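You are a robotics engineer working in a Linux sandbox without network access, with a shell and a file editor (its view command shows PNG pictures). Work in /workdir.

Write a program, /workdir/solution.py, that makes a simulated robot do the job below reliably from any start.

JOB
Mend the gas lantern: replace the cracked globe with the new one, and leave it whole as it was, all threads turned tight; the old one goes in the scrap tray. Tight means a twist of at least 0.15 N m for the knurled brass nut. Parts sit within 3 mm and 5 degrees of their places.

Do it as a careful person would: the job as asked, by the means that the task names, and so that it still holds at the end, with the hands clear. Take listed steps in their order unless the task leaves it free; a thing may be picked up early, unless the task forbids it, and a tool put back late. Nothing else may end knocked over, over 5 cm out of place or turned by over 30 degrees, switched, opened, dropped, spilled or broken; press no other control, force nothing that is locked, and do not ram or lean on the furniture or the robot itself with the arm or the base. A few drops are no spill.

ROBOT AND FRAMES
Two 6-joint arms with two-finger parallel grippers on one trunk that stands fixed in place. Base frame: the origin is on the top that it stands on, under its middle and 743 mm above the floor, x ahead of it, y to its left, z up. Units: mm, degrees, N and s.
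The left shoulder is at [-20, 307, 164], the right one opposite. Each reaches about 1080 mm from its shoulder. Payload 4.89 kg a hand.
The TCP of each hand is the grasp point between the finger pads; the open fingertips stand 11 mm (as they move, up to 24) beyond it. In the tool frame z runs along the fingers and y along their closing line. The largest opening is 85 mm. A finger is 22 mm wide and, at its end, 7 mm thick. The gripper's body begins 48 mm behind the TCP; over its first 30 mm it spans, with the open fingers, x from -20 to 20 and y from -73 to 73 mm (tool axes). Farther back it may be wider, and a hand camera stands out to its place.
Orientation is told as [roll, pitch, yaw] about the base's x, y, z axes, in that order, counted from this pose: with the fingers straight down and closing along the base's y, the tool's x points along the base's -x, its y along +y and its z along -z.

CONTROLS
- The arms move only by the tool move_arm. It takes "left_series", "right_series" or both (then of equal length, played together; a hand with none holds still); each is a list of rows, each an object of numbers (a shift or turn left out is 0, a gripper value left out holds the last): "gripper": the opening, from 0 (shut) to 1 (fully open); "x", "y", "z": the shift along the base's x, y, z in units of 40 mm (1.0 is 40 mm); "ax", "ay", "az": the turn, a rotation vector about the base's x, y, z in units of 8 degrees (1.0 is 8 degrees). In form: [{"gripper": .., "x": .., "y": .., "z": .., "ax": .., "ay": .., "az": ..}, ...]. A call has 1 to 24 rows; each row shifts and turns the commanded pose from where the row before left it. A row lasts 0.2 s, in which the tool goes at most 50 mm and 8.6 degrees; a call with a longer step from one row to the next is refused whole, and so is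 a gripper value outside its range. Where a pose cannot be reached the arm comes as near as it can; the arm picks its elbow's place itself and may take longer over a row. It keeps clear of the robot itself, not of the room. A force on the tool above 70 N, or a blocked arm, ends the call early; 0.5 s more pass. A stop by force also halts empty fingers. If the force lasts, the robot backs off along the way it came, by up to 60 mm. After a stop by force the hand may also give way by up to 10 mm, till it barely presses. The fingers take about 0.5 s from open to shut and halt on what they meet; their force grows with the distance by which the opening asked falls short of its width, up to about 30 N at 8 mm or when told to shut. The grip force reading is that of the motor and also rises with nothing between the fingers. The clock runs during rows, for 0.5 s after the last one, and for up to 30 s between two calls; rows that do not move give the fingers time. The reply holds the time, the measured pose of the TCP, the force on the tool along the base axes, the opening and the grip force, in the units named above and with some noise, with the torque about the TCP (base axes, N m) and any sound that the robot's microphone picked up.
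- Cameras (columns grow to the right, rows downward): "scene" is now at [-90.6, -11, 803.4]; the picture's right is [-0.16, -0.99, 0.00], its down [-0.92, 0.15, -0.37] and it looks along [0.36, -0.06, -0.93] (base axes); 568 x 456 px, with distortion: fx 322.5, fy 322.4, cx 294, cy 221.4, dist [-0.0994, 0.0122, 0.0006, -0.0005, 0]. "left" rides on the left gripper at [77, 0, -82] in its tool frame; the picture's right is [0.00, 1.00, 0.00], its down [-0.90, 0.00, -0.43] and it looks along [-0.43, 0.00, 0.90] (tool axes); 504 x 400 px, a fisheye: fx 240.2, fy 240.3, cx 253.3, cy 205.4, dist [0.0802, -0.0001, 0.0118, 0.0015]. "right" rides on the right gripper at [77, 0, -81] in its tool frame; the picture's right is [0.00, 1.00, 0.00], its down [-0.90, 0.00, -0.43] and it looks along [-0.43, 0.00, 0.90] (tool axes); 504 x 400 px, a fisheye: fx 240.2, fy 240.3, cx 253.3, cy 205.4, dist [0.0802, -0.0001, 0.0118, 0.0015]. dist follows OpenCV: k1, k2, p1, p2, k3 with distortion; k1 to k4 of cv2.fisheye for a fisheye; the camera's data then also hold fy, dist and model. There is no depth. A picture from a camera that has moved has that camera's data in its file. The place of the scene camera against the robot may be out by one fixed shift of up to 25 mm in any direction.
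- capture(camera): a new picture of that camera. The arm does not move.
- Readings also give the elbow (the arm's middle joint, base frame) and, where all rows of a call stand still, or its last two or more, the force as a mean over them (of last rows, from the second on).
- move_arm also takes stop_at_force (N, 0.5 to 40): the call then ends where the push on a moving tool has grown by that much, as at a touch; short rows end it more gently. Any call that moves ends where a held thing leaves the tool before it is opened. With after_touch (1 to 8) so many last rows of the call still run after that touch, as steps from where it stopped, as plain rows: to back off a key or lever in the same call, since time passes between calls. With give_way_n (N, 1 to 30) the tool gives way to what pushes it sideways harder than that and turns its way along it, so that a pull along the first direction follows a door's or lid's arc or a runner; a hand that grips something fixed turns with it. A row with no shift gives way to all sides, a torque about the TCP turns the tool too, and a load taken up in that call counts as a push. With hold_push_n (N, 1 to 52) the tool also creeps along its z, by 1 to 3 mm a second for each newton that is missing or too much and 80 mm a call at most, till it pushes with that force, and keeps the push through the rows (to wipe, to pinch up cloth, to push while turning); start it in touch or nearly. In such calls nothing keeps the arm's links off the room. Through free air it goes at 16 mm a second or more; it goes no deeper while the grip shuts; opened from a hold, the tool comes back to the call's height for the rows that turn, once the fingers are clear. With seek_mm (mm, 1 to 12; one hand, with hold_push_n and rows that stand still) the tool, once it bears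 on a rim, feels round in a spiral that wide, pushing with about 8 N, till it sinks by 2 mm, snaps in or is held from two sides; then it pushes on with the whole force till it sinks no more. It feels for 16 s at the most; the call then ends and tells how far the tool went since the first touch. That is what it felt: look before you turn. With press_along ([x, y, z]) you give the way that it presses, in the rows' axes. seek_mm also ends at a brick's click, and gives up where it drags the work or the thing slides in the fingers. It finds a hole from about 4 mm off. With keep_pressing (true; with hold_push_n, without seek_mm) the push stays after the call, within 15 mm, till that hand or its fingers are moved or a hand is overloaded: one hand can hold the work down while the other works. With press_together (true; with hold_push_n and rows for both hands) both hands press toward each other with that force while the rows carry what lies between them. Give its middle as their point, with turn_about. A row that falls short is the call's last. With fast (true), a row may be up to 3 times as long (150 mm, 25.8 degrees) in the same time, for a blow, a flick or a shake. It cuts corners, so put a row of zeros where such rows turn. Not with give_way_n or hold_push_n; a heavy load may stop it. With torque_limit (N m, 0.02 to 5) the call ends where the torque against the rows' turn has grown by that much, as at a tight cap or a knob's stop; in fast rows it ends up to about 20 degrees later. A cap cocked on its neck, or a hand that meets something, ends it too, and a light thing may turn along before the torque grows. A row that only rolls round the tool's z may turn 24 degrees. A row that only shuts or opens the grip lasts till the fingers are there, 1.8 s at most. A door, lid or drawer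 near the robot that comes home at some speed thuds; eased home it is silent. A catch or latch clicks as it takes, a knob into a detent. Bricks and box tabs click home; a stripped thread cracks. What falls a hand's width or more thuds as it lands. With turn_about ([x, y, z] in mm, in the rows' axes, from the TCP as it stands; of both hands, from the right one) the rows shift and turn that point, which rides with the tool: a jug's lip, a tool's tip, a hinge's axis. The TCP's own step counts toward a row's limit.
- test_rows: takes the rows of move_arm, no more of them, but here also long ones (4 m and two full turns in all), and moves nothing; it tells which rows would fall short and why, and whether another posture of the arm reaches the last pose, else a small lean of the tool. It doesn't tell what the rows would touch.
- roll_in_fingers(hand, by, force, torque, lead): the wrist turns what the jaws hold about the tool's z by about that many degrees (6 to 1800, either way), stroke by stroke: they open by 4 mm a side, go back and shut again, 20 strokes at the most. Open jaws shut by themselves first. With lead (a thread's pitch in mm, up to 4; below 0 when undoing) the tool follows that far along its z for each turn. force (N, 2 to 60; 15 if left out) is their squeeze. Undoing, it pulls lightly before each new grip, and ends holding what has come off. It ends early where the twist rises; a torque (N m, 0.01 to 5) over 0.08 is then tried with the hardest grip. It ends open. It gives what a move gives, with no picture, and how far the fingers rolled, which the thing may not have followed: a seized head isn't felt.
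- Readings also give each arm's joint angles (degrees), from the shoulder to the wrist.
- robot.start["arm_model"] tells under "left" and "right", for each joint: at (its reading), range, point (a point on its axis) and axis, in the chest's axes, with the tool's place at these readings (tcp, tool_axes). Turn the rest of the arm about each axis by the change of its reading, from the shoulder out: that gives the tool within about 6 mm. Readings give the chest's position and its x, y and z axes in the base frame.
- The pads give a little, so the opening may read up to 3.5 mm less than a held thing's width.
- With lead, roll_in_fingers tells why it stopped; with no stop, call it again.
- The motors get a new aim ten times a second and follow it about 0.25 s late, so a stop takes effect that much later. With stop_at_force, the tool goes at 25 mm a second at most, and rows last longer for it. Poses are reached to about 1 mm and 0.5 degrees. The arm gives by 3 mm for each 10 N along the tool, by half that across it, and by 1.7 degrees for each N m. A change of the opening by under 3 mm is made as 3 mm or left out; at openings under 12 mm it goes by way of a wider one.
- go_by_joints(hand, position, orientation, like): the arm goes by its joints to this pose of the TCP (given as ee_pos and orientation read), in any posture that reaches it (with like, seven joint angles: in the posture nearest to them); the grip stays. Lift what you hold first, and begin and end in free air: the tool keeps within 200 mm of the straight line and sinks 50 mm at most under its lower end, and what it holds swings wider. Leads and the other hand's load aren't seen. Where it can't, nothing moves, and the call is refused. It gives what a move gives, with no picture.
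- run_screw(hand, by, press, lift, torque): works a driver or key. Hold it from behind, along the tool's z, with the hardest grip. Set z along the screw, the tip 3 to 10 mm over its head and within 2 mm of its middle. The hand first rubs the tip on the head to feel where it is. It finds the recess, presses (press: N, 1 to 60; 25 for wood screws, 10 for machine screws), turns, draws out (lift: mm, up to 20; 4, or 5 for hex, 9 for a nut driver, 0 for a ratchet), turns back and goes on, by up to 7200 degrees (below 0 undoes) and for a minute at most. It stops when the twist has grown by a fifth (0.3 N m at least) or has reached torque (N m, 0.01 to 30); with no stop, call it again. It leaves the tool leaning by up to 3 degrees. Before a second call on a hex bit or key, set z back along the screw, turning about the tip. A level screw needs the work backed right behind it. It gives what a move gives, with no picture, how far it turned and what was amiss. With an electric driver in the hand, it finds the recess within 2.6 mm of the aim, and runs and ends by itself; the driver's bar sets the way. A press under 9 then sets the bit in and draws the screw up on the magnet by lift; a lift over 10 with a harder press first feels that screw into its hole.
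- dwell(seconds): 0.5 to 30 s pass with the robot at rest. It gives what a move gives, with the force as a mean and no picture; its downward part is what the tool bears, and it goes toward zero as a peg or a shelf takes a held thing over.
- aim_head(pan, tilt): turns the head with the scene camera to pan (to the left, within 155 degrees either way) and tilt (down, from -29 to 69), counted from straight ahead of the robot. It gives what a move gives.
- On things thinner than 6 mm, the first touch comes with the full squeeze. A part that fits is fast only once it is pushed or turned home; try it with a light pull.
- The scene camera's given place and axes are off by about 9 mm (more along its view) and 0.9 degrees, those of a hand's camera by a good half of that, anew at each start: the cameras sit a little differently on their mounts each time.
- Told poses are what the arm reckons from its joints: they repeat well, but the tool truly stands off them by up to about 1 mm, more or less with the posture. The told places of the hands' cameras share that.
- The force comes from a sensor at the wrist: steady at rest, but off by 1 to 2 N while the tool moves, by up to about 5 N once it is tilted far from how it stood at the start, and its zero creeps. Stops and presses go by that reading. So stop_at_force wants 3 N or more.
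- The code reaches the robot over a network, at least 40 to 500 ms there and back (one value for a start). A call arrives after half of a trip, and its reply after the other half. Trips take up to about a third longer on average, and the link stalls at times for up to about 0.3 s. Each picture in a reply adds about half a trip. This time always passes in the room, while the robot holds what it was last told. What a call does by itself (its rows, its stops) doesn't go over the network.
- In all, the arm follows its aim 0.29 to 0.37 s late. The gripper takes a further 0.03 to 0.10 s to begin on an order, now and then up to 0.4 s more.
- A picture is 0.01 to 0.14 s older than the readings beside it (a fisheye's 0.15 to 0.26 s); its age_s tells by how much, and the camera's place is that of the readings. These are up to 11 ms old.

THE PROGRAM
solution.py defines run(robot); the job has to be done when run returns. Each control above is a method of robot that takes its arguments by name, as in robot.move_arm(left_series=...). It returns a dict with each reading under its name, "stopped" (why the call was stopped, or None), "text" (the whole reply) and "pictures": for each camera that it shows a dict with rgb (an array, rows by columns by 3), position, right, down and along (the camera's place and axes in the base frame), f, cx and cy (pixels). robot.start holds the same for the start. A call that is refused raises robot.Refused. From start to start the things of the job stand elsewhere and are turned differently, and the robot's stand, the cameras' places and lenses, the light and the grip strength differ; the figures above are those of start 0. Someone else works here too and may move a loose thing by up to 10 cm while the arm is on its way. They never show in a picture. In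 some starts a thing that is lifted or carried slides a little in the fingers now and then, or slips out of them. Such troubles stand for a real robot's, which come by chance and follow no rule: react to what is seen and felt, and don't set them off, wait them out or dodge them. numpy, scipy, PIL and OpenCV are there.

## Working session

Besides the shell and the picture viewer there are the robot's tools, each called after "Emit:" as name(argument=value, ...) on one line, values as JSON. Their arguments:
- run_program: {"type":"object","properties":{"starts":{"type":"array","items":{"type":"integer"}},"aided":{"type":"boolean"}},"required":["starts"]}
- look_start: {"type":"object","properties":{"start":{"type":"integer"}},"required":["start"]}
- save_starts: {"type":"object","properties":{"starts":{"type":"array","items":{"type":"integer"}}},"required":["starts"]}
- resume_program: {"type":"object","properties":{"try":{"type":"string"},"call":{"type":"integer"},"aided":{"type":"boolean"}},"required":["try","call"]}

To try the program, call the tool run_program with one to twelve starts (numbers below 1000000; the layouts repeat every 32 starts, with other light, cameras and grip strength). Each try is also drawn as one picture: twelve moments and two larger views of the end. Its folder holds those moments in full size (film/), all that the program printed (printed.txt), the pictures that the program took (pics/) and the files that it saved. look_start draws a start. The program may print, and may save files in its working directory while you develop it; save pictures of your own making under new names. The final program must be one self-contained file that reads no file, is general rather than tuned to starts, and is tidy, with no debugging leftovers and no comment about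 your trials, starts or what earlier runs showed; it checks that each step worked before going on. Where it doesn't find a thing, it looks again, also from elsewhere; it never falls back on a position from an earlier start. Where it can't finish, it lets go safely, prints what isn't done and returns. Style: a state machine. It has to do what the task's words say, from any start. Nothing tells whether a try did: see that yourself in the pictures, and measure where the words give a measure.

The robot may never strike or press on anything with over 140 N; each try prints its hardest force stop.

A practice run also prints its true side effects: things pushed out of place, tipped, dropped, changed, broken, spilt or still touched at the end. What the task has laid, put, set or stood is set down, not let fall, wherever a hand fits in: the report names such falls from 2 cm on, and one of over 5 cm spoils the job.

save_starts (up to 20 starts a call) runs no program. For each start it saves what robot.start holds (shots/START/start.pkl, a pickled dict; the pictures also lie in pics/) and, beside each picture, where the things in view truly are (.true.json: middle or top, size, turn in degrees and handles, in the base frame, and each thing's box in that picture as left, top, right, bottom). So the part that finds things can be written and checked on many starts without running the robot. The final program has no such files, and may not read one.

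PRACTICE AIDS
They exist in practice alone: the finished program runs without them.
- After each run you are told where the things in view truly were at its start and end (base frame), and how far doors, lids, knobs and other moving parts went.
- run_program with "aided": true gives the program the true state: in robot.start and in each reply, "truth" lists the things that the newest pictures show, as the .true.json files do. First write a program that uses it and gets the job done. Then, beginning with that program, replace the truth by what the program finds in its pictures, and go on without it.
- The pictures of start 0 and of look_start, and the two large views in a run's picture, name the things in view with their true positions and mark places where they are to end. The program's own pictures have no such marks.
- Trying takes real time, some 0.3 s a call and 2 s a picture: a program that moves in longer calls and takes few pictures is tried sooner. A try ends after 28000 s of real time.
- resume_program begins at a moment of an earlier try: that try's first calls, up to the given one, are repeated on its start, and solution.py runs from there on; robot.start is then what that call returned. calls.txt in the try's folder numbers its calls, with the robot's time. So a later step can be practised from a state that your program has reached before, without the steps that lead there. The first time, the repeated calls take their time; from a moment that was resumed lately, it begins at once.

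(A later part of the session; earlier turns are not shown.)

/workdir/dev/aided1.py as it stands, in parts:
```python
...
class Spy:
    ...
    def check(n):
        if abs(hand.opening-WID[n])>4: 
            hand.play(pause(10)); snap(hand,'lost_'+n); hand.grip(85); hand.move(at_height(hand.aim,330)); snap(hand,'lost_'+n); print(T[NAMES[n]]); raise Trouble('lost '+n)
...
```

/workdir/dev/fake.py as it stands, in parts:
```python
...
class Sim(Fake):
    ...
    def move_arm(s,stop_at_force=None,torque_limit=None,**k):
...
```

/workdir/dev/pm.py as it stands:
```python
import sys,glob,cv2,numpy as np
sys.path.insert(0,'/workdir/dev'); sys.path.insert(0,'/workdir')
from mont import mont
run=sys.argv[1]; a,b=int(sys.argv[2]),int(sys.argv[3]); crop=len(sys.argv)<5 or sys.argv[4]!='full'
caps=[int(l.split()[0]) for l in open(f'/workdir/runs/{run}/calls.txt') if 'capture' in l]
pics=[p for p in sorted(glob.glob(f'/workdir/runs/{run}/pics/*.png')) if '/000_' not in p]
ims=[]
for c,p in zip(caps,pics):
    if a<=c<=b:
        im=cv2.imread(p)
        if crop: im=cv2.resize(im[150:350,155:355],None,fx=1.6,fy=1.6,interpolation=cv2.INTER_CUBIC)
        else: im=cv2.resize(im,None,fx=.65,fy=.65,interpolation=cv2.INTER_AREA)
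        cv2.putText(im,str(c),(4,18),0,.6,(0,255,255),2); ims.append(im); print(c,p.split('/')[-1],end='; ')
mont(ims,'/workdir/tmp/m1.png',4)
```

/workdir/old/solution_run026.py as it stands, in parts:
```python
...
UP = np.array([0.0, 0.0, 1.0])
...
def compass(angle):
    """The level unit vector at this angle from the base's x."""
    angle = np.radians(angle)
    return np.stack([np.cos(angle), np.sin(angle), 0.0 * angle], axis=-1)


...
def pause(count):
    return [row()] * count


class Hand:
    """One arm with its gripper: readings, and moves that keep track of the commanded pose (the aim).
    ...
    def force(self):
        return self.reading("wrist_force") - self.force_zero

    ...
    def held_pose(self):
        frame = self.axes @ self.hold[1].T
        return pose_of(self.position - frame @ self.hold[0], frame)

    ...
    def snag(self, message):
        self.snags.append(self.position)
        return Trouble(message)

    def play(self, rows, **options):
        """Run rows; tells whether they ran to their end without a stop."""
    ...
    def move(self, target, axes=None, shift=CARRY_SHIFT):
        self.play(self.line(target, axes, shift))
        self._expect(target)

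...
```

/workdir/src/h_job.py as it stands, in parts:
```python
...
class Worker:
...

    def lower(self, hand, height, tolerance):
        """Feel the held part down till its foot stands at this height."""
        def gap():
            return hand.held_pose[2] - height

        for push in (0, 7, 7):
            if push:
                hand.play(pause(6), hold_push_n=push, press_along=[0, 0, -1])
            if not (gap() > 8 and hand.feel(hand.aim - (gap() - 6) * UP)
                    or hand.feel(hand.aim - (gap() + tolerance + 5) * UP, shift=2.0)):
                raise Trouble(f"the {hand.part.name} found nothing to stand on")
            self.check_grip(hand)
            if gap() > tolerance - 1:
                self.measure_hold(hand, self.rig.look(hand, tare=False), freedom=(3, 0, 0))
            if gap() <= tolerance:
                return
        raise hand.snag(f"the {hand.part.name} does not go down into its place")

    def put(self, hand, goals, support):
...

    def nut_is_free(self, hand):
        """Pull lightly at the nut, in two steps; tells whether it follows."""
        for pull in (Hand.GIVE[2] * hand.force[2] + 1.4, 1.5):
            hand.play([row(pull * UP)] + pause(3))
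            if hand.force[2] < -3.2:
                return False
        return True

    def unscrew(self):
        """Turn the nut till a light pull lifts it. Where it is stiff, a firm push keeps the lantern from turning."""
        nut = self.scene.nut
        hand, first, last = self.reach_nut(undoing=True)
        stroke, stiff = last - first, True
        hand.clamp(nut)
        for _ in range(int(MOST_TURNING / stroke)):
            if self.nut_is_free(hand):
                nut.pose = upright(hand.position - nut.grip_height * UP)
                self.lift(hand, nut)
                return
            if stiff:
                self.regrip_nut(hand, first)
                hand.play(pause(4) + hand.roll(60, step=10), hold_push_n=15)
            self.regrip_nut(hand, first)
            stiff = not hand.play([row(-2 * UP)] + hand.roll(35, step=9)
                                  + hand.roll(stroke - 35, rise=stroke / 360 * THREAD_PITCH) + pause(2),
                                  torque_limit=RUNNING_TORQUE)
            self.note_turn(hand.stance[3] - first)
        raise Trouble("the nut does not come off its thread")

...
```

```bash
cd /workdir && cat src/f_scene.py src/g_rig.py
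```

```text
# -------------------------------------------------------------------- scene

@dataclass(eq=False)
class Thing:
    """What is known of a thing.

    step: spacing of the grid on which it is searched for.
    freedom: how far a fit may change its height, its tilt and its yaw.
    scores: the least match at which it counts as still in its place, and as found in a new one.
    views: while it is lost, the pictures taken since.
    ruled_out: solids round the last places where a close look did not find it.
    """
    name: str
    shape: Shape
    step: float
    freedom: tuple
    scores: tuple
    pose: np.ndarray = None
    lost: bool = False
    views: list = field(default_factory=list)
    ruled_out: list = field(default_factory=list)

    @property
    def top(self):
        return self.top_in(self.pose)

    def top_in(self, poses):
        return poses[..., :3] + self.shape.patches[:, 2].max() * axis_of(poses)

    def moved_to(self, pose, tolerance):
        return (level_distance(self.top_in(pose), self.top) > tolerance
                or angle_between(axis_of(pose), axis_of(self.pose)) > 20)

    def shown_in(self, view):
        looks_down = view.axes[2, 2] < -0.2
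        return looks_down and self.shape.project_patches(view, self.pose[None])[1].mean() > 0.2

    def ranged(self, pose, view, point, normal):
        """A picture tells direction far better than distance: slide the top along the line of sight into a plane."""
        sight = self.top_in(pose) - view.place
        return pose + np.r_[sight * dot(point - self.top_in(pose), normal) / dot(sight, normal), 0, 0, 0]

    def fit(self, views, centres, radius, step, rises=(0,), freedom=None, solids=()):
        """The pose round the centres and outside the solids that fits the views best, and its score."""
        height, tilt, yaw = np.maximum(freedom or self.freedom, 0.01)
        across = step * np.arange(-(radius // step), radius // step + 1)
        offsets = grid(across, across, rises, [0], [0], range(0, 90, 15) if yaw > 1 else [0])
        poses = (centres + offsets[:, None]).reshape(-1, 6)
        if solids:
            ends = np.stack([poses[:, :3], self.top_in(poses)])
            gaps = np.min([gap(ends) for gap in solids], axis=(0, 1))
            poses = poses[gaps >= min(10, gaps.max())]
        return search(views, self.shape, poses, [0.7 * step, 0.7 * step, 0.7 * height, 1.2 * tilt, 1.2 * tilt, 3 * yaw],
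                      [3, 3, height, tilt, tilt, yaw])


@dataclass(eq=False)
class Part(Thing):
    """A part of the lantern.

    width, opening: its width in the fingers, and how far they open to go round it.
    grip_height: the TCP's height over its foot in a hold from straight above.
    seat: its foot's height over the table when it is put on the lantern.
    rests: the tilts at which it can rest: upright, on its side, on its head.
    most_pitch: how far a hold may lean from its axis before the hand meets it.
    """
    width: float = 0.0
    opening: float = 0.0
    grip_height: float = 0.0
    seat: float = 0.0
    rests: tuple = ()
    most_pitch: float = 100.0

    def hold(self, pitch):
        """The hold from above, with the tool pitched about the fingers' closing line."""
        axes = turn([0, pitch, 0]) @ FINGERS_DOWN
        rise = min(self.shape.height / 5, 9) if abs(pitch) <= 90 else -9
        pads = (self.grip_height - 18 + rise * abs(axes[0, 2])) * UP
        return pads - 18 * axes[:, 2], axes

    def ways_to_rest(self, place, step):
        """For each tilt at which the part can rest on a place, its poses in directions this far apart."""
        return [self.shape.resting(place, tilt, range(0, 360, step) if tilt % 180 else [0]) for tilt in self.rests]


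class Scene:
    """Where the things are, as far as pictures and touch have told."""

    MIDDLE, EXTENT = np.array([200.0, 0.0, 0.0]), 520

    def __init__(self, shoulders):
        self.arm_feet = [at_height(shoulder, 0) for shoulder in shoulders]
        self.plates = [block(foot, 0, *Arm.PLATE) for foot in self.arm_feet]
        self.robot_feet = HEAD_STAND + [pillar(foot, 80, 150) for foot in self.arm_feet]
        self.table = 0.0
        self.lantern = Thing("lantern", lantern_shape(True, NUT_TIGHT), 8, (0, 0, 0), (0.2, 0.27))
        self.tray = Thing("scrap tray", TRAY, 12, (0, 0, 3), (0.3, 0.5))
        self.nut = Part("nut", NUT, 5, (3, 4, 0), (0.2, 0.38),
                        width=28, opening=48, grip_height=28, seat=NUT_LOOSE, rests=(0, 90, 180), most_pitch=180)
        self.hood = Part("hood", HOOD, 6, (3, 1.5, 0), (0.2, 0.28),
                         width=36, opening=80, grip_height=45, seat=HOOD_SEAT, rests=(0, 126, 180))
        self.old_globe, self.new_globe = (
            Part(name, GLOBE, 6, (3, tilt, 0), scores,
                 width=58, opening=82, grip_height=73, seat=GLOBE_SEAT, rests=(0, 90))
            for name, tilt, scores in (("cracked globe", 0, (0.16, 0.3)), ("new globe", 6, (0.22, 0.42))))
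        self.parts = [self.nut, self.hood, self.old_globe, self.new_globe]
        self.mounted = {self.old_globe: GLOBE_SEAT, self.hood: HOOD_SEAT, self.nut: NUT_TIGHT}
        self.stands, self.sheets = [], []
        self.overview = []

    @property
    def things(self):
        return [self.lantern, self.tray] + self.parts

    def known(self, things):
        return [thing for thing in things if thing.pose is not None]

    def on_axis(self, height):
        return at_height(self.lantern.pose, self.table + height)

    def restack(self):
        """Bring the mounted parts' poses and the lantern's look in line with their heights."""
        for part, height in self.mounted.items():
            part.pose = upright(self.on_axis(height))
        self.lantern.shape = lantern_shape(self.hood in self.mounted, self.mounted.get(self.nut))

    def mount(self, part, height):
        self.mounted[part] = height
        self.restack()

    def in_tray(self, part):
        offset = (part.shape.middle(part.pose) - self.tray.pose[:3]) @ frame_of(self.tray.pose)
        return np.abs(offset[:2]).max() < TRAY_WIDTH / 2 - 22

    def lift_at(self, pose):
        """How far a part in this pose has to go straight up to be in free air."""
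        if level_distance(pose, self.lantern.pose) < 20:
            return max(self.table + ROD_TOP + 30 - pose[2], 45.0)
        return 55 + 45 * np.sin(np.radians(tilt_of(pose)))

    def obstacles(self, without=()):
        found = HEAD_STAND + self.stands
        for thing in self.known(thing for thing in self.things if thing not in without):
            if thing is self.lantern:
                found += [pillar(thing.pose, *size) for size in ((60, 62), (38, 108), (12, ROD_TOP))]
            elif thing is self.tray:
                found.append(fence(thing.pose[:3], thing.pose[5], TRAY_WIDTH, TRAY_HEIGHT))
            else:
                middle = at_height(thing.shape.middle(thing.pose), thing.shape.span(thing.pose)[1])
                found.append(pillar(middle, thing.shape.radius + 0.5 * level_distance(thing.top, middle), 0))
        return found

    def spot_lantern(self, views):
        """Find the lantern roughly, in pictures of cameras whose mounts are not yet measured."""
        across = range(-self.EXTENT, self.EXTENT, 8)
        poses = upright(self.MIDDLE + grid(across, across, [self.table]))
        pose, score = best_fit(search([view], self.lantern.shape, poses, [6, 6, 14, 0, 0, 0], None) for view in views)
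        self.lantern.lost = score < 0.25
        if not self.lantern.lost:
            self.lantern.pose = upright(at_height(pose, self.table))
            self.restack()
        return not self.lantern.lost

    def spot_leaflet(self, views, margin):
        """If the views show a leaflet, note its stand as an obstacle and its sheet as a screen."""
        places = grid(range(-400, 700, 20), range(-500, 501, 20), [self.table], range(-180, 180, 8))
        pose, score = search([view.behind(self.known([self.lantern])) for view in views], LEAFLET,
                             upright(places[:, :3], places[:, 3]), [14, 14, 5, 0, 0, 5], None)
        if score > 0.42:
            self.stands = [tent(at_height(pose, self.table), pose[5], 420, 193, (53, 264), margin)]
            self.sheets = [LEAFLET.box(pose)]

    def fit_mount(self, views):
        """Fit the mount of a camera, and the lantern's place, to views of the lantern from several sides."""
        mount, shape = views[0].mount, self.lantern.shape
        mount[:] = 0
        poses = upright(self.on_axis(0) + grid(range(-36, 37, 6), range(-36, 37, 6), range(-30, 31, 10)))
        fits = [(view, *search([view], shape, poses, [4, 4, 6, 0, 0, 0], [5, 5, 5, 0.01, 0.01, 0.01]))
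                for view in views]
        weights = np.repeat([max(score, 0.01) ** 4 for _, _, score in fits], 3)
        terms = np.vstack([np.hstack([np.eye(3, 2), -view.told_axes]) for view, _, _ in fits])
        seen = np.concatenate([pose[:3] - self.table * UP for _, pose, _ in fits])
        x, y, *mount[:3] = np.linalg.lstsq(weights[:, None] * terms, weights * seen, rcond=None)[0]
        pose = refine(views, shape, upright([x, y, self.table]), [10, 10, 0.01, 0.01, 0.01, 0.01],
                      mount_spread=[4, 4, 8, 0.4, 0.4, 0.4])
        if min(shape.match([view], pose[None])[0] for view in views) < self.lantern.scores[1]:
            mount[:] = 0
            self.lose(self.lantern)
            raise Trouble("the pictures of the lantern do not agree")
        self.lantern.pose = pose
        self.restack()

    def lose(self, thing, views=()):
        thing.lost, thing.views = True, list(views)

    def fits_of(self, thing, views, anywhere, fallen):
        """Fits of a thing in its place, round it, and if wanted on the whole table."""
        fits, areas = [], [(upright(self.MIDDLE + self.table * UP), self.EXTENT, thing.step)] if anywhere else []
        if thing.pose is not None:
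            low, rises = (thing.shape.span(thing.pose)[0], (0, 5)) if thing in self.parts else (thing.pose[2], (0,))
            last = raised(thing.pose, self.table - low)
            fits.append(thing.fit(views, last, 12, 3, rises))
            areas.append((last, 130, 0.7 * thing.step))
        solids = self.robot_feet + self.stands + thing.ruled_out
        for centre, radius, step in areas:
            fits.append(thing.fit(views, centre, radius, step, solids=solids))
            for poses in thing.ways_to_rest(at_height(centre, self.table), 40) if fallen else ():
                pose, _ = thing.fit(views[-2:], poses, radius, 1.4 * step, freedom=(3, 8, 0), solids=solids)
                fits.append((pose, thing.shape.match(views, pose[None])[0]))
        if fallen:
            for poses in thing.ways_to_rest(at_height(thing.shape.middle(best_fit(fits)[0]), self.table), 15):
                fits += [thing.fit(views, poses[first:first + 6], 0.7 * thing.shape.radius, 0.7 * thing.step,
                                   freedom=(3, 5, 0)) for first in range(0, len(poses), 6)]
        return fits

    def locate(self, thing, views, anywhere=False, fallen=False):
        """Search for a thing, with fallen also for one that lies on its side or head; tells whether it was found."""
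        others = [other for other in [self.lantern] + self.parts
                  if other is not thing and not other.lost and not (thing is self.lantern and other in self.mounted)]
        clear = [view.behind(self.known(others), self.sheets) for view in views]
        fits = self.fits_of(thing, clear, anywhere, fallen and thing in self.parts)
        if thing in self.parts and thing.pose is not None and level_distance(thing.pose, self.lantern.pose) < 30:
            fits.append(thing.fit(views, *self.seat_of(thing), 2, 2, freedom=(1, 0, 0)))
        pose, score = best_fit(fits)
        if score < thing.scores[int(thing.pose is None or thing.moved_to(pose, 12))]:
            return False
        thing.lost, thing.views = False, []
        self.mounted.pop(thing, None)
        if pose[2] - self.table > GLOBE_SEAT - 15:
            self.mounted[thing] = thing.seat
        else:
            thing.pose = self.settled(thing, pose, views) if thing in self.parts else pose
        self.restack()
        return True

    def settled(self, part, pose, views):
        """The pose near a fitted one in which the part rests: on the table, on a board, or leaning on its edge.

        The ends of a fallen globe look alike; the one nearer to where its foot was is taken for the foot.
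        """
        shape, tilt = part.shape, tilt_of(pose)
        leans = 0.75 * np.degrees(BOARD / (2 * shape.radius)) < tilt <= 45
        if tilt > 45:
            rest, middle = min(part.rests, key=lambda rest: abs(rest - tilt)), shape.middle(pose)
            reverse = shape is GLOBE and part.pose is not None and dot(axis_of(pose), middle - part.pose[:3]) < 0
            pose = shape.resting(middle, rest, bearing(axis_of(pose)) + 180 * reverse if rest < 180 else 0)
            pose[:3] += middle - shape.middle(pose)
        elif not leans:
            pose = upright(part.top_in(pose) - shape.height * UP, pose[5])
        height = shape.span(pose)[0] - self.table
        bare = self.bareness(at_height(pose, self.table) + ring(shape.radius + 8, count=24), views)
        level = BOARD if height > 2 + 4 * bare and not leans else 0.0
        level = level if abs(level - height) < BOARD else height
        return part.ranged(pose, views[-1], part.top_in(pose) + (level - height) * UP, UP)

    @staticmethod
    def bareness(points, views):
        """The share of bare wood among those of the points (along their last axis) that the views show."""
        shown = np.array([view.shows(points) for view in views])
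        wood = shown * [view.sample(view.colours["wood"], view.project(points)) for view in views]
        return wood.max(axis=0).sum(axis=-1) / (shown.max(axis=0).sum(axis=-1) + 1)

    def seat_of(self, part):
        return [upright(self.on_axis(part.seat))]

    def tray_spots(self):
        """Places for a globe in the tray, the middle first unless an arm's plate reaches under it."""
        spots = to_base(self.tray.pose, np.vstack([TRAY_FLOOR * UP, ring(24, TRAY_FLOOR)]))
        room = np.min([gap(spots) for gap in self.plates], axis=0, initial=GLOBE.radius + 5)
        return upright(spots[np.argsort(-room, kind="stable")])

    def table_spots(self, part, lying=False):
        """Roomy places for a part on bare table among the things, off the new globe's board, the best first."""
        feet = [(foot, 66) for foot in self.arm_feet] + [(np.zeros(3), 58), (self.lantern.pose[:3], 58),
                                                         (self.tray.pose[:3], 70), (self.new_globe.pose[:3], 29)]
        hull = cv2.convexHull(np.vstack([foot + ring(radius) for foot, radius in feet])[:, :2].astype(np.float32))
        across = range(-self.EXTENT, self.EXTENT, 20)
        spots = self.MIDDLE + grid(across, across, [self.table])
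        inside = np.array([cv2.pointPolygonTest(hull, spot[:2].tolist(), True) for spot in spots]) - part.shape.radius
        tray = block(self.tray.pose[:3], self.tray.pose[5], TRAY_WIDTH, TRAY_WIDTH, TRAY_HEIGHT)
        room = np.min([gap(spots) for gap in [*self.obstacles([part]), *self.plates, tray]], axis=0) - part.shape.radius
        patch = spots[:, None] + np.vstack([ring(part.shape.radius + extra, count=16) for extra in (-8, 8, 24)])
        merit = (np.minimum(room, 60) + 0.5 * np.minimum(inside, 50) + 200 * self.bareness(patch, self.overview)
                 + 0.5 * np.minimum(level_distance(spots, self.new_globe.pose) - part.shape.radius, 150)
                 - 0.05 * level_distance(spots, self.lantern.pose))
        best = spots[[i for i in np.argsort(-merit) if inside[i] > -10 and room[i] > 8][:40:2]]
        return part.shape.resting(best, part.rests[1], 75 * np.arange(len(best))) if lying else upright(best)


# ------------------------------------------------------------ getting about

@dataclass
class Option:
    """A way to work at a place: the hand travels to the first stance and works through the others."""
    cost: float
    hand: Hand
    stances: list
    pose: np.ndarray = None
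    hold: tuple = None


def sampled(ranking):
    """The head of a ranking and ever fewer of the rest, since neighbours tend to fail alike."""
    return [ranking[place] for place in (0, 1, 2, 4, 7, 11, 16, 23, 32, 45, 64) if place < len(ranking)]


class Rig:
    """Both arms in the scene: takes pictures, and goes places without touching anything."""

    LEAST_ROOM, SCANT_ROOM, AMPLE_ROOM = -5.0, 5.0, 30.0
    SURVEY = (400, 275)
    PITCHES = sorted({sign * pitch for pitch in (0, 15, 30, 45, 60, 70, 80, 90, 120, 135, 150) for sign in (1, -1)})

    def __init__(self, robot):
        self.robot = robot
        self.hands = [Hand(robot, name) for name in ("left", "right")]
        self.scene = Scene([hand.arm.shoulder for hand in self.hands])
        self.active = self.hands[0]
        self.random, self.variety = np.random.default_rng(0), 0.0

    def other(self, hand):
        return self.hands[hand is self.hands[0]]

    def able_hands(self):
        """The hands whose camera's mount is measured, or can be."""
        return [hand for hand in self.hands if hand.calibrated or self.free_arc(hand, self.SURVEY, FULL_OPENING)]

    def look(self, hand, tare=True):
        """A picture of the hand's camera, with what the robot hides in it marked."""
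        hand.rest()
        if tare:
            hand.tare()
        if hand.part:
            hand.part.pose = hand.held_pose
        view = View(self.robot.capture(camera=hand.name)["pictures"][hand.name], hand.mount)
        for middle, axes, half in gripper_boxes(hand.position, hand.axes, hand.opening):
            view.hide_box(middle, axes, half + (1.5 if hand.calibrated else 7))
        other = self.other(hand)
        for limb in hand.limbs(hand.stance)[:3] + other.limbs(other.stance) + [HEAD_POLE]:
            view.hide_capsule(*limb)
        for middle, half in HEAD_FOOT:
            view.hide_box(np.array(middle), np.eye(3), half)
        return view

    def room(self, hand, stances, without=(), opening=None, load=()):
        """Clearance of the stances, supposing that the other arm makes way."""
        other = self.other(hand)
        return hand.arm.clearance(np.array(stances), self.scene.obstacles([*without, hand.part]),
                                  other.limbs(other.stance)[:1], opening or hand.opening, load)

    def effort(self, hand, stance, room):
        """The cost of working in a stance; after setbacks it varies, so that the next try differs."""
        snags = sum(level_distance(hand.arm.pose(stance)[0], place) < 50 for place in hand.snags)
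        return (max(self.AMPLE_ROOM - room, 0) + 10 * max(self.SCANT_ROOM - room, 0) + dot(stance[4:], stance[4:]) / 180
                + 0.2 * row_count(hand.stance, stance) + 25 * snags + self.random.uniform(0, self.variety))

    def options(self, hand, part, pose, hold, spin_cost=0.0):
        """The ways to have a hold on a part in this pose: spun about the part's axis, with a level closing line."""
        scene, spins = self.scene, np.arange(-180, 180, 15)
        holds = [tool_at(upright(np.zeros(3), spin), hold) for spin in spins]
        stances = np.array([hand.arm.stance(*tool_at(pose, spun)) for spun in holds])
        without = [part, scene.lantern, *scene.mounted] if level_distance(pose, scene.lantern.pose) < 20 else [part]
        lift = scene.lift_at(pose)
        rooms = np.min([self.room(hand, raised(stances, share * lift), without, part.opening)
                        for share in (0, 0.5, 1)], axis=0)
        return [Option(self.effort(hand, stance, room) + spin_cost * abs(spin), hand,
                       [raised(stance, lift), stance], pose, spun)
                for spin, spun, stance, room in zip(spins, holds, stances, rooms)
                if room >= self.LEAST_ROOM and abs(stance[3]) < 170 and abs(tool_at(pose, spun)[1][2, 1]) < 0.2]

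    def grasps(self, part, pose, goals):
        """The ways to take a part in this pose with a hold that serves for one of the goals too."""
        options = []
        pitches = [pitch for pitch in self.PITCHES if abs(abs(pitch) - tilt_of(pose)) < 61]
        for hand, pitch in itertools.product(self.able_hands(), pitches):
            hold = part.hold(pitch)
            ends = [option.cost for goal in goals[:5] if abs(pitch) < min(tilt_of(goal) + 91, part.most_pitch)
                    for option in self.options(hand, part, goal, hold)]
            for option in self.options(hand, part, pose, hold) if ends else []:
                option.cost += min(ends) + (19 if pitch else 0) + (0 if hand.calibrated else 12)
                options.append(option)
        return options

    def free_arc(self, hand, heights, opening):
        """The widest range of twists over the lantern at all these heights, and its cost; None if it is too narrow."""
        scene, twists = self.scene, np.arange(-160.0, 161, 10)
        rooms = np.min([self.room(hand, [hand.arm.stance_at(scene.on_axis(height), twist) for twist in twists],
                                  [scene.lantern, *scene.mounted], opening) for height in heights], axis=0)
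        runs = itertools.groupby(zip(twists, rooms), key=lambda pair: pair[1] >= self.SCANT_ROOM + 4)
        twists, rooms = zip(*max((list(run) for free, run in runs if free), key=len, default=[(0.0, 0.0)]))
        if twists[-1] - twists[0] < 60:
            return None
        stance = hand.arm.stance_at(scene.on_axis(min(heights)), hand.stance[3])
        return twists[0], twists[-1], self.effort(hand, stance, np.median(rooms)) - 0.2 * (twists[-1] - twists[0])

    def best_arc(self, hands, heights, opening):
        """Which of the hands can turn best over the lantern, with its least and its most twist."""
        arcs = [(hand, *arc) for hand in hands if (arc := self.free_arc(hand, heights, opening))]
        if not arcs:
            raise Trouble("no hand has room to turn over the lantern")
        return min(arcs, key=lambda arc: arc[-1])[:-1]

    def go(self, options, sight=()):
        """Travel to the cheapest option to which there is a way, and return that option."""
        for option in sampled(sorted(options, key=lambda option: option.cost)):
            if self.travel(option.hand, option.stances, sight):
                return option
        raise Trouble("there is no free way for the hand")

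    def travel(self, hand, stances, sight=()):
        """Go to the first stance if the way there and on through the others is free; tells whether it was.

        sight: capsules that the other arm should get out of, too.
        """
        route = plan_route(hand.stance, stances[0], lambda tried: self.room(hand, tried, load=hand.load))
        if route is None:
            return False
        whole = route + stances[1:]
        if not (self.make_way(hand, fill_in(whole, density=0.7), sight) and hand.can_follow(whole)):
            return False
        self.active = hand
        hand.follow(route)
        return True

    def slip_past(self, hand, stance):
        """Go to a stance while the other arm stays as it is; tells whether there was a way."""
        other, obstacles = self.other(hand), self.scene.obstacles()
        limbs = other.limbs(other.stance)
        route = plan_route(hand.stance, stance, lambda tried: hand.arm.clearance(tried, obstacles, limbs, hand.opening))
        if route is None or not hand.can_follow(route):
            return False
        hand.follow(route)
        return True

    def make_way(self, hand, stances, sight):
        """Park the other arm clear of these stances, best where it is clear of the later work too."""
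        idle, scene, swept = self.other(hand), self.scene, hand.limbs(stances)

        def room(tried, limbs, obstacles=()):
            return idle.arm.clearance(tried, obstacles, limbs, idle.opening)

        own = room(idle.stance, [])[0]
        free = room(idle.stance, swept)[0] >= min(20, own)
        if free and room(idle.stance, sight)[0] >= min(0, own):
            return True
        headings, now = np.arange(-165, 166, 15), idle.arm.heading(*idle.stance[:2])
        berths = grid(headings, (220, 320, 450), (430, 560, 680), [idle.stance[3]], [0], [0])
        berths[:, 0] -= idle.arm.heading(0, berths[:, 1])
        passing = room(berths, hand.limbs(hand.stance), scene.obstacles()).reshape(len(headings), -1).max(axis=1)
        cut_off = [np.any(passing[(headings - now) * (headings - heading) < 0] < 0) for heading in headings]
        needed = room(berths, swept, scene.obstacles())
        costs = ([row_count(idle.stance, berth) for berth in berths] + 0.03 * berths[:, 1]
                 - 0.5 * np.minimum(needed, 50) - 0.3 * np.minimum(room(berths, sight), 0)
                 + 100 * np.repeat(cut_off, len(berths) // len(headings)))
        for thing in scene.known(thing for thing in scene.things if thing not in scene.mounted):
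            later = [hand.arm.stance_at(thing.top + rise * UP, twist) for rise in (20, 150) for twist in (-120, 0, 120)]
            costs -= 0.08 * np.clip(room(berths, hand.limbs(later)), -100, 30)
        best = [i for i in np.argsort(costs) if needed[i] > 10]
        return any(self.slip_past(idle, berths[i]) for i in sampled(best)) or free

    def look_from_above(self, target, side=None):
        """Take a picture of a place on the table from above; with side, best from close by and from that bearing."""
        hands = [hand for hand in self.hands if hand.calibrated] or self.hands
        hands = [hand for hand in hands if hand.part] or hands
        heights = (400, 480) if self.scene.lantern.lost or hands[0].part else (290, 400)
        target, across, options = at_height(target, self.scene.table), (-100, -45, 0, 45, 100), []
        spots = grid(across, across, heights if side is None else (100, 150, 210, 290), range(-150, 151, 60))
        for hand in hands:
            if not hand.part and hand.opening < FULL_OPENING - 6:
                hand.grip(FULL_OPENING)
            now, stances = hand.stance, [hand.arm.stance_at(target + spot[:3], spot[3]) for spot in spots]
            for spot, stance, room in zip(spots, stances, self.room(hand, stances, load=hand.load)):
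                if room < 10 or row_count(now, stance) < 3:
                    continue
                cost, best_spot = self.effort(hand, stance, room) + 0.1 * spot[2], np.zeros(3)
                if side is not None:
                    camera_side = hand.arm.pose(stance)[1][:, 0]
                    cost += 0.2 * spot[2] + 0.5 * angle_between(camera_side, compass(side))
                    best_spot = 0.45 * spot[2] * camera_side
                options.append(Option(cost + 0.15 * level_distance(spot, best_spot), hand, [stance]))
        return self.look(self.go(options, [(target, target + 300 * UP, 50)]).hand)
```

```bash
cd /workdir && cat > solution.py <<'E'
import numpy as np
def run(robot):
    r=robot.start; p0=np.array(r['right_ee_pos'])
    def row(v): return dict(x=v[0]/40,y=v[1]/40,z=v[2]/40)
    def tr(r):
        T={t['name']:t for t in r['truth']}
        return [T[k]['centre'] for k in T if 'nut' in k or 'tank' in k]
    cur=np.zeros(2)
    for dx,dy in [(0,0),(1,0),(0,-1),(-1,0),(0,1),(2,0),(1.4,-1.4),(0,-2),(-1.4,-1.4),(-2,0),(0,-3),(2,-2.5),(-2,-2.5),(0,-4),(0,0)]:
        z=r['right_ee_pos'][2]
        d=np.array([dx,dy])-cur; cur=np.array([dx,dy])
        r=robot.move_arm(right_series=[row([0,0,p0[2]+5-z]),row([*d,0]),row([0,0,0])])
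        r=robot.move_arm(right_series=[row([0,0,-2])]*9,stop_at_force=5)
        print((dx,dy),(np.array(r['right_ee_pos'])-p0).round(1),r['right_wrist_force'],tr(r))
E
```

```text
(no output)
```

Emit:
resume_program(try="026_start209", call=285, aided=true)

```text
start 209: the program ran to its end; ended at 524 s after 30 calls; force stops 0; side effects: lantern nut is still touched; picture: runs/029_start209/film.png
truly, at the start (base frame, mm): gas lantern tank middle [155.0, -52.0, 101.0], turned 25.0 degrees; new globe middle [243.0, -275.0, 35.0], turned 44.0 degrees; lantern hood middle [155.0, -52.0, 175.0], turned 25.0 degrees; knurled brass nut middle [155.0, -52.0, 205.0], turned 25.0 degrees; cracked globe middle [155.0, -52.0, 127.0], turned 25.0 degrees; lantern scrap top [204.0, 289.0, -2.0], turned 61.0 degrees
truly, at the end (base frame, mm): gas lantern tank middle [154.0, -53.0, 101.0], turned 26.0 degrees; lantern hood middle [154.0, -52.0, 175.0], turned 28.0 degrees; knurled brass nut middle [155.0, -51.0, 217.0], turned 130.0 degrees; cracked globe middle [202.0, 291.0, 33.0], turned 115.0 degrees; lantern scrap top [204.0, 289.0, -2.0], turned 61.0 degrees; spare globe board middle [209.0, -294.0, -3.0], turned 63.0 degrees; lantern leaflet middle [-206.0, 60.0, 126.0], turned 94.0 degrees; scrap tray middle [204.0, 289.0, 8.0], turned 61.0 degrees
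(0, 0) [0.  0.  0.1] [-0.3, -0.4, -0.3] [[155.0, -52.0, 101.0], [155.0, -51.0, 216.0]]
(1, 0) [ 1.1 -0.1  0.9] [-0.7, -0.2, 0.1] [[155.0, -52.0, 101.0], [156.0, -51.0, 217.0]]
(0, -1) [ 0.  -0.3 -0.1] [-0.8, -0.5, -0.2] [[155.0, -52.0, 101.0], [155.0, -51.0, 216.0]]
(-1, 0) [-1.   0.3  0.3] [-0.3, -0.8, 0.1] [[155.0, -52.0, 101.0], [154.0, -50.0, 216.0]]
(0, 1) [0.2 1.5 1.1] [0.0, -0.5, 0.1] [[155.0, -52.0, 101.0], [156.0, -49.0, 217.0]]
(2, 0) [2.2 0.8 1.3] [0.1, 0.0, 0.3] [[155.0, -52.0, 101.0], [158.0, -50.0, 217.0]]
(1.4, -1.4) [ 0.7 -0.9  0. ] [-0.8, 0.3, -0.1] [[155.0, -52.0, 101.0], [156.0, -52.0, 216.0]]
(0, -2) [-0.1 -1.7 -0.5] [0.0, 0.1, -1.0] [[155.0, -52.0, 101.0], [155.0, -52.0, 215.0]]
(-1.4, -1.4) [-0.8 -1.1 -1.6] [-0.5, -1.6, -0.8] [[154.0, -52.0, 101.0], [155.0, -52.0, 214.0]]
(-2, 0) [-1.3  0.   0.4] [0.2, -0.9, 0.2] [[154.0, -52.0, 101.0], [154.0, -51.0, 216.0]]
(0, -3) [ 0.2 -1.9  0.3] [-0.2, 0.7, 0.2] [[154.0, -52.0, 101.0], [156.0, -53.0, 216.0]]
(2, -2.5) [ 2.6 -1.8  1.4] [-0.1, 0.1, 0.3] [[154.0, -52.0, 101.0], [158.0, -53.0, 217.0]]
(-2, -2.5) [-1.7 -2.  -5. ] [0.3, -0.1, 0.7] [[154.0, -53.0, 101.0], [154.0, -53.0, 211.0]]
(0, -4) [-0.3 -2.6  0.1] [-0.8, 0.7, -0.1] [[154.0, -53.0, 101.0], [155.0, -53.0, 216.0]]
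(0, 0) [0.  0.3 0.8] [-0.2, -0.9, 0.7] [[154.0, -53.0, 101.0], [155.0, -51.0, 217.0]]
```

```bash
cd /workdir && ./build
```

```text
1996 solution.py
```

```bash
cd /workdir && cat > solution.py <<'E'
import numpy as np
def run(robot):
    r=robot.start; p0=np.array(r['right_ee_pos'])
    def row(v=(0,0,0),a=0): return dict(x=v[0]/40,y=v[1]/40,z=v[2]/40,az=a/8)
    def tr(r):
        T={t['name']:t for t in r['truth']}
        return [(T[k]['centre'],T[k]['yaw']) for k in T if 'nut' in k or 'tank' in k]
    def say(*a): print(*a,(np.array(r['right_ee_pos'])-p0).round(1),r['right_wrist_force'],tr(r),r['stopped'] and 'S')
    cur=np.zeros(2)
    for dx,dy in [(0,0),(2,0.5),(-1.5,-2.5)]:
        z=r['right_ee_pos'][2]
        d=np.array([dx,dy])-cur; cur=np.array([dx,dy])
        r=robot.move_arm(right_series=[row([0,0,p0[2]+5-z]),row([*d,0]),row([0,0,0])])
        r=robot.move_arm(right_series=[row([0,0,-2])]*9,stop_at_force=5)
        say((dx,dy))
        for k in range(3):
            if r['right_ee_pos'][2]<p0[2]-4: break
            r=robot.move_arm(right_series=[row()]*4+[row(a=a) for a in (8,0,-8,-8,0,8,8,0,-8,-8,0,8)],hold_push_n=7,press_along=[0,0,-1],turn_about=[0,0,-28])
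            say('  wiggle')
            r=robot.move_arm(right_series=[row([0,0,-2])]*7,stop_at_force=5)
            say('  feel')
E
```

```text
(no output)
```

Emit:
resume_program(try="026_start209", call=285, aided=true)

```text
start 209: the program ran to its end; ended at 494 s after 8 calls; force stops 0; side effects: lantern nut is still touched; picture: runs/030_start209/film.png
truly, at the start (base frame, mm): gas lantern tank middle [155.0, -52.0, 101.0], turned 25.0 degrees; new globe middle [243.0, -275.0, 35.0], turned 44.0 degrees; lantern hood middle [155.0, -52.0, 175.0], turned 25.0 degrees; knurled brass nut middle [155.0, -52.0, 205.0], turned 25.0 degrees; cracked globe middle [155.0, -52.0, 127.0], turned 25.0 degrees; lantern scrap top [204.0, 289.0, -2.0], turned 61.0 degrees
truly, at the end (base frame, mm): gas lantern tank middle [153.0, -55.0, 102.0], turned 25.0 degrees; lantern hood middle [154.0, -53.0, 176.0], turned 27.0 degrees; knurled brass nut middle [154.0, -53.0, 212.0], turned 130.0 degrees; cracked globe middle [202.0, 291.0, 33.0], turned 115.0 degrees; lantern scrap top [204.0, 289.0, -2.0], turned 61.0 degrees; spare globe board middle [209.0, -294.0, -3.0], turned 63.0 degrees; lantern leaflet middle [-206.0, 60.0, 126.0], turned 94.0 degrees; scrap tray middle [204.0, 289.0, 8.0], turned 61.0 degrees
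(0, 0) [0.  0.  0.1] [-0.3, -0.4, -0.3] [([155.0, -52.0, 101.0], 26.0), ([155.0, -51.0, 216.0], 131.0)] S
  wiggle [ 0.3  0.4 -4.8] [-0.8, -3.8, 6.1] [([156.0, -51.0, 101.0], 25.0), ([156.0, -51.0, 211.0], 130.0)] None
  feel [ 0.2 -0.5 -5. ] [-1.0, -1.7, 0.3] [([156.0, -52.0, 101.0], 25.0), ([156.0, -51.0, 211.0], 130.0)] S
(2, 0.5) [ 1.7  0.3 -4.4] [0.3, 0.0, -8.7] [([157.0, -52.0, 102.0], 25.0), ([157.0, -51.0, 211.0], 130.0)] S
(-1.5, -2.5) [-1.8 -2.4 -4.3] [0.1, -0.2, -8.9] [([153.0, -55.0, 102.0], 25.0), ([154.0, -53.0, 212.0], 130.0)] S
```

```bash
cd /workdir && ./build
```

```text
1996 solution.py
```

```bash
cd /workdir && python - <<'E'
p='src/h_job.py'; s=open(p).read()
def sub(a,b):
    global s
    assert s.count(a)==1,(s.count(a),a); s=s.replace(a,b)
sub('''    def lower(self, hand, height, tolerance):
        """Feel the held part down till its foot stands at this height."""
''','''    def comes_free(self, hand):
        """Pull lightly at the clamped part, in two steps; tells whether it follows."""
        for pull in (Hand.GIVE[2] * hand.force[2] + 1.4, 1.5):
            hand.play([row(pull * UP)] + pause(3))
            if hand.force[2] < -3.2:
                return False
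        return True

    def wiggle(self, hand):
        """Push on the held part and turn it to and fro, so that it slides off an edge on which it has caught."""
        swing = 8 if hand.pitch < 10 else 3
        hand.play(pause(4) + [row(rotation=way * swing * UP) for way in (1, 0, -1, -1, 0, 1)] * 2,
                  hold_push_n=7, press_along=[0, 0, -1], turn_about=(hand.held_pose[:3] - hand.position).tolist())

    def lower(self, hand, height, tolerance):
        """Feel the held part down till its foot stands at this height, or till the lantern holds it fast."""
''')
sub('''        for push in (0, 7, 7):
            if push:
                hand.play(pause(6), hold_push_n=push, press_along=[0, 0, -1])
''','''        for caught in (False, True, True):
            if caught:
                self.wiggle(hand)
''')
sub('''        raise hand.snag(f"the {hand.part.name} does not go down into its place")
''','''        if self.comes_free(hand):
            raise hand.snag(f"the {hand.part.name} does not go down into its place")
''')
sub('''    def nut_is_free(self, hand):
        """Pull lightly at the nut, in two steps; tells whether it follows."""
        for pull in (Hand.GIVE[2] * hand.force[2] + 1.4, 1.5):
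            hand.play([row(pull * UP)] + pause(3))
            if hand.force[2] < -3.2:
                return False
        return True

''','')
sub('self.nut_is_free(hand)','self.comes_free(hand)')
open(p,'w').write(s)
E
cat > dev/offset.py <<'E'


def extra(job,R):
    rng=np.random.default_rng(int(abs(R.start['left_ee_pos'][0])*10)); w=job.worker; lower=w.lower; wig=w.wiggle; n=[0]
    def wiggle(hand): n[0]+=1; wig(hand)
    def low(hand,height,tol):
        if tol<5:
            hand.move(hand.aim+6*UP+1.5*compass(rng.uniform(0,360)))
        n[0]=0; name=hand.part.name
        try: lower(hand,height,tol)
        finally:
            if tol<5: print(name,'wiggles',n[0],end='; ')
    w.lower=low; w.wiggle=wiggle
E
./build tail offset
```

```text
2073 solution.py
```

Emit:
run_program(starts=[209,211,203,205,6,13], aided=true)

```text
start 209: the program ran to its end; ended at 618 s after 359 calls; force stops 0; side effects: none; picture: runs/031_start209/film.png
truly, at the start (base frame, mm): gas lantern tank middle [155.0, -52.0, 101.0], turned 25.0 degrees; new globe middle [243.0, -275.0, 35.0], turned 44.0 degrees; lantern hood middle [155.0, -52.0, 175.0], turned 25.0 degrees; knurled brass nut middle [155.0, -52.0, 205.0], turned 25.0 degrees; cracked globe middle [155.0, -52.0, 127.0], turned 25.0 degrees; lantern scrap top [204.0, 289.0, -2.0], turned 61.0 degrees
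truly, at the end (base frame, mm): gas lantern tank middle [154.0, -53.0, 101.0], turned 30.0 degrees; new globe middle [155.0, -54.0, 127.0], turned 107.0 degrees; lantern hood middle [155.0, -54.0, 175.0], turned 29.0 degrees; knurled brass nut middle [154.0, -53.0, 205.0], turned 71.0 degrees; cracked globe middle [203.0, 286.0, 33.0], turned 70.0 degrees; lantern scrap top [204.0, 289.0, -2.0], turned 61.0 degrees; scrap tray middle [204.0, 289.0, 8.0], turned 61.0 degrees
new globe wiggles 0; hood wiggles 0; nut wiggles 1; The nut took 0.25 N m and is 0.3 mm from its first height.
The lantern is mended and the cracked globe is in the scrap tray.
r0 r0 r0 r0 r0 r0 618s

start 211: the program ran to its end; ended at 755 s after 401 calls; force stops 0; side effects: none; picture: runs/031_start211/film.png
truly, at the start (base frame, mm): gas lantern tank middle [179.0, 11.0, 104.0], turned 117.0 degrees; new globe middle [286.0, -293.0, 37.0], turned -13.0 degrees; lantern hood middle [179.0, 11.0, 177.0], turned 117.0 degrees; knurled brass nut middle [179.0, 11.0, 207.0], turned 117.0 degrees; cracked globe middle [179.0, 11.0, 129.0], turned 117.0 degrees; lantern scrap top [169.0, 219.0, 0.0], turned 73.0 degrees
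truly, at the end (base frame, mm): gas lantern tank middle [178.0, 11.0, 104.0], turned 116.0 degrees; new globe middle [178.0, 11.0, 129.0], turned -78.0 degrees; lantern hood middle [178.0, 11.0, 177.0], turned 103.0 degrees; knurled brass nut middle [178.0, 11.0, 207.0], turned -180.0 degrees; cracked globe middle [169.0, 220.0, 35.0], turned 177.0 degrees; lantern scrap top [169.0, 219.0, 0.0], turned 73.0 degrees; scrap tray middle [169.0, 219.0, 10.0], turned 73.0 degrees
new globe wiggles 0; Setback in trying to put the hood back: the right hand did not end its move (stopped in row 3 (right hand): the held thing left the tool; the commanded pose is now the measured one).
hood wiggles 1; nut wiggles 0; The nut took 0.25 N m and is 0.2 mm from its first height.
The lantern is mended and the cracked globe is in the scrap tray.
r0 r0 r0 r0 r0 r0 r0 754s

start 203: the program ran to its end; ended at 820 s after 495 calls; force stops 0; side effects: none; picture: runs/031_start203/film.png
truly, at the start (base frame, mm): gas lantern tank middle [144.0, 27.0, 105.0], turned -126.0 degrees; new globe middle [37.0, 217.0, 36.0], turned -173.0 degrees; lantern hood middle [144.0, 27.0, 179.0], turned -126.0 degrees; knurled brass nut middle [144.0, 27.0, 209.0], turned -126.0 degrees; cracked globe middle [144.0, 27.0, 131.0], turned -126.0 degrees; lantern scrap top [-2.0, -256.0, 2.0], turned -62.0 degrees; lantern leaflet middle [453.0, -9.0, 131.0], turned -82.0 degrees
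truly, at the end (base frame, mm): gas lantern tank middle [146.0, 28.0, 105.0], turned -128.0 degrees; new globe middle [145.0, 28.0, 131.0], turned 126.0 degrees; lantern hood middle [146.0, 28.0, 179.0], turned 74.0 degrees; knurled brass nut middle [146.0, 28.0, 209.0], turned -61.0 degrees; cracked globe middle [-1.0, -258.0, 37.0], turned -68.0 degrees; lantern scrap top [-2.0, -256.0, 2.0], turned -62.0 degrees; scrap tray middle [-2.0, -256.0, 12.0], turned -62.0 degrees; lantern leaflet middle [453.0, -9.0, 131.0], turned -82.0 degrees
Setback in trying to fit the new globe: the left hand did not end its move (stopped in row 3 (left hand): the held thing left the tool; the commanded pose is now the measured one).
new globe wiggles 0; Setback in trying to put the hood back: the right hand did not end its move (stopped in row 3 (right hand): the held thing left the tool; the commanded pose is now the measured one).
hood wiggles 0; nut wiggles 1; The nut took 0.22 N m and is 0.1 mm from its first height.
The lantern is mended and the cracked globe is in the scrap tray.
l0 r0 l1 l8 l7 r0 r0 l1 819s

start 205: the program ran to its end; ended at 615 s after 379 calls; force stops 0; side effects: none; picture: runs/031_start205/film.png
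truly, at the start (base frame, mm): gas lantern tank middle [193.0, -82.0, 103.0], turned 70.0 degrees; new globe middle [157.0, -292.0, 35.0], turned -145.0 degrees; lantern hood middle [193.0, -82.0, 177.0], turned 70.0 degrees; knurled brass nut middle [193.0, -82.0, 207.0], turned 70.0 degrees; cracked globe middle [193.0, -82.0, 129.0], turned 70.0 degrees; lantern scrap top [270.0, 262.0, 0.0], turned 95.0 degrees
truly, at the end (base frame, mm): gas lantern tank middle [191.0, -81.0, 103.0], turned 81.0 degrees; new globe middle [191.0, -82.0, 129.0], turned -136.0 degrees; lantern hood middle [190.0, -83.0, 177.0], turned 79.0 degrees; knurled brass nut middle [191.0, -81.0, 207.0], turned 92.0 degrees; cracked globe middle [267.0, 262.0, 35.0], turned 60.0 degrees; lantern scrap top [270.0, 262.0, 0.0], turned 95.0 degrees; scrap tray middle [270.0, 262.0, 10.0], turned 95.0 degrees
new globe wiggles 0; hood wiggles 0; !! 260 right hand out of reach, approached as far as the arm can: row 9 (row 
!! 263 right hand out of reach, approached as far as the arm can: row 1 (row 
Setback in trying to put the nut back: the right hand did not end its move (it fell short).
nut wiggles 1; The nut took 0.27 N m and is 0.3 mm from its first height.
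The lantern is mended and the cracked globe is in the scrap tray.
r0 r0 r0 r38 r0 r0 615s

start 6: the program ran to its end; ended at 679 s after 361 calls; force stops 0; side effects: none; picture: runs/031_start6/film.png
truly, at the start (base frame, mm): gas lantern tank middle [178.0, -46.0, 104.0], turned -73.0 degrees; new globe middle [66.0, 197.0, 38.0], turned -141.0 degrees; lantern hood middle [178.0, -46.0, 178.0], turned -73.0 degrees; knurled brass nut middle [178.0, -46.0, 208.0], turned -73.0 degrees; cracked globe middle [178.0, -46.0, 130.0], turned -73.0 degrees; lantern scrap top [30.0, -265.0, 1.0], turned -92.0 degrees; lantern leaflet middle [461.0, 103.0, 129.0], turned -65.0 degrees; keep carton short first flap middle [828.0, 35.0, 210.0], turned to 120.0 degrees (shut 0.0, open 190.0)
truly, at the end (base frame, mm): gas lantern tank middle [179.0, -46.0, 104.0], turned -66.0 degrees; new globe middle [179.0, -46.0, 130.0], turned -101.0 degrees; lantern hood middle [179.0, -46.0, 177.0], turned -60.0 degrees; knurled brass nut middle [179.0, -46.0, 207.0], turned -158.0 degrees; cracked globe middle [30.0, -268.0, 36.0], turned -14.0 degrees; lantern scrap top [30.0, -265.0, 1.0], turned -92.0 degrees; scrap tray middle [30.0, -265.0, 11.0], turned -92.0 degrees
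truly, parts that move: keep carton short first flap turns from 0 (shut) to 190 (open) degrees: 120 at the start, 120 to 120 on the way, 120 at the end
new globe wiggles 0; hood wiggles 0; nut wiggles 1; The nut took 0.24 N m and is 0.0 mm from its first height.
The lantern is mended and the cracked globe is in the scrap tray.
l0 l0 l0 l0 l0 l0 679s

start 13: the program ran to its end; ended at 805 s after 471 calls; force stops 0; side effects: none; picture: runs/031_start13/film.png
truly, at the start (base frame, mm): gas lantern tank middle [193.0, -82.0, 103.0], turned 70.0 degrees; new globe middle [157.0, -292.0, 35.0], turned -145.0 degrees; lantern hood middle [193.0, -82.0, 177.0], turned 70.0 degrees; knurled brass nut middle [193.0, -82.0, 207.0], turned 70.0 degrees; cracked globe middle [193.0, -82.0, 129.0], turned 70.0 degrees; lantern scrap top [270.0, 262.0, 0.0], turned 95.0 degrees
truly, at the end (base frame, mm): gas lantern tank middle [191.0, -83.0, 103.0], turned 73.0 degrees; new globe middle [191.0, -83.0, 129.0], turned -148.0 degrees; lantern hood middle [191.0, -83.0, 177.0], turned 65.0 degrees; knurled brass nut middle [191.0, -83.0, 207.0], turned 119.0 degrees; cracked globe middle [274.0, 261.0, 35.0], turned 10.0 degrees; lantern scrap top [270.0, 262.0, 0.0], turned 95.0 degrees; scrap tray middle [270.0, 262.0, 10.0], turned 95.0 degrees
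Setback in trying to fit the new globe: the new globe has moved.
new globe wiggles 0; Setback in trying to put the hood back: there is no free way for the hand.
Setback in trying to put the hood back: the right hand did not end its move (stopped in row 4 (right hand): the held thing left the tool; the commanded pose is now the measured one).
hood wiggles 1; nut wiggles 1; The nut took 0.23 N m and is 0.0 mm from its first height.
The lantern is mended and the cracked globe is in the scrap tray.
r0 r0 r0 r15 r0 r0 r0 804s
```

```bash
cd /workdir && ./build
```

```text
2003 solution.py
```

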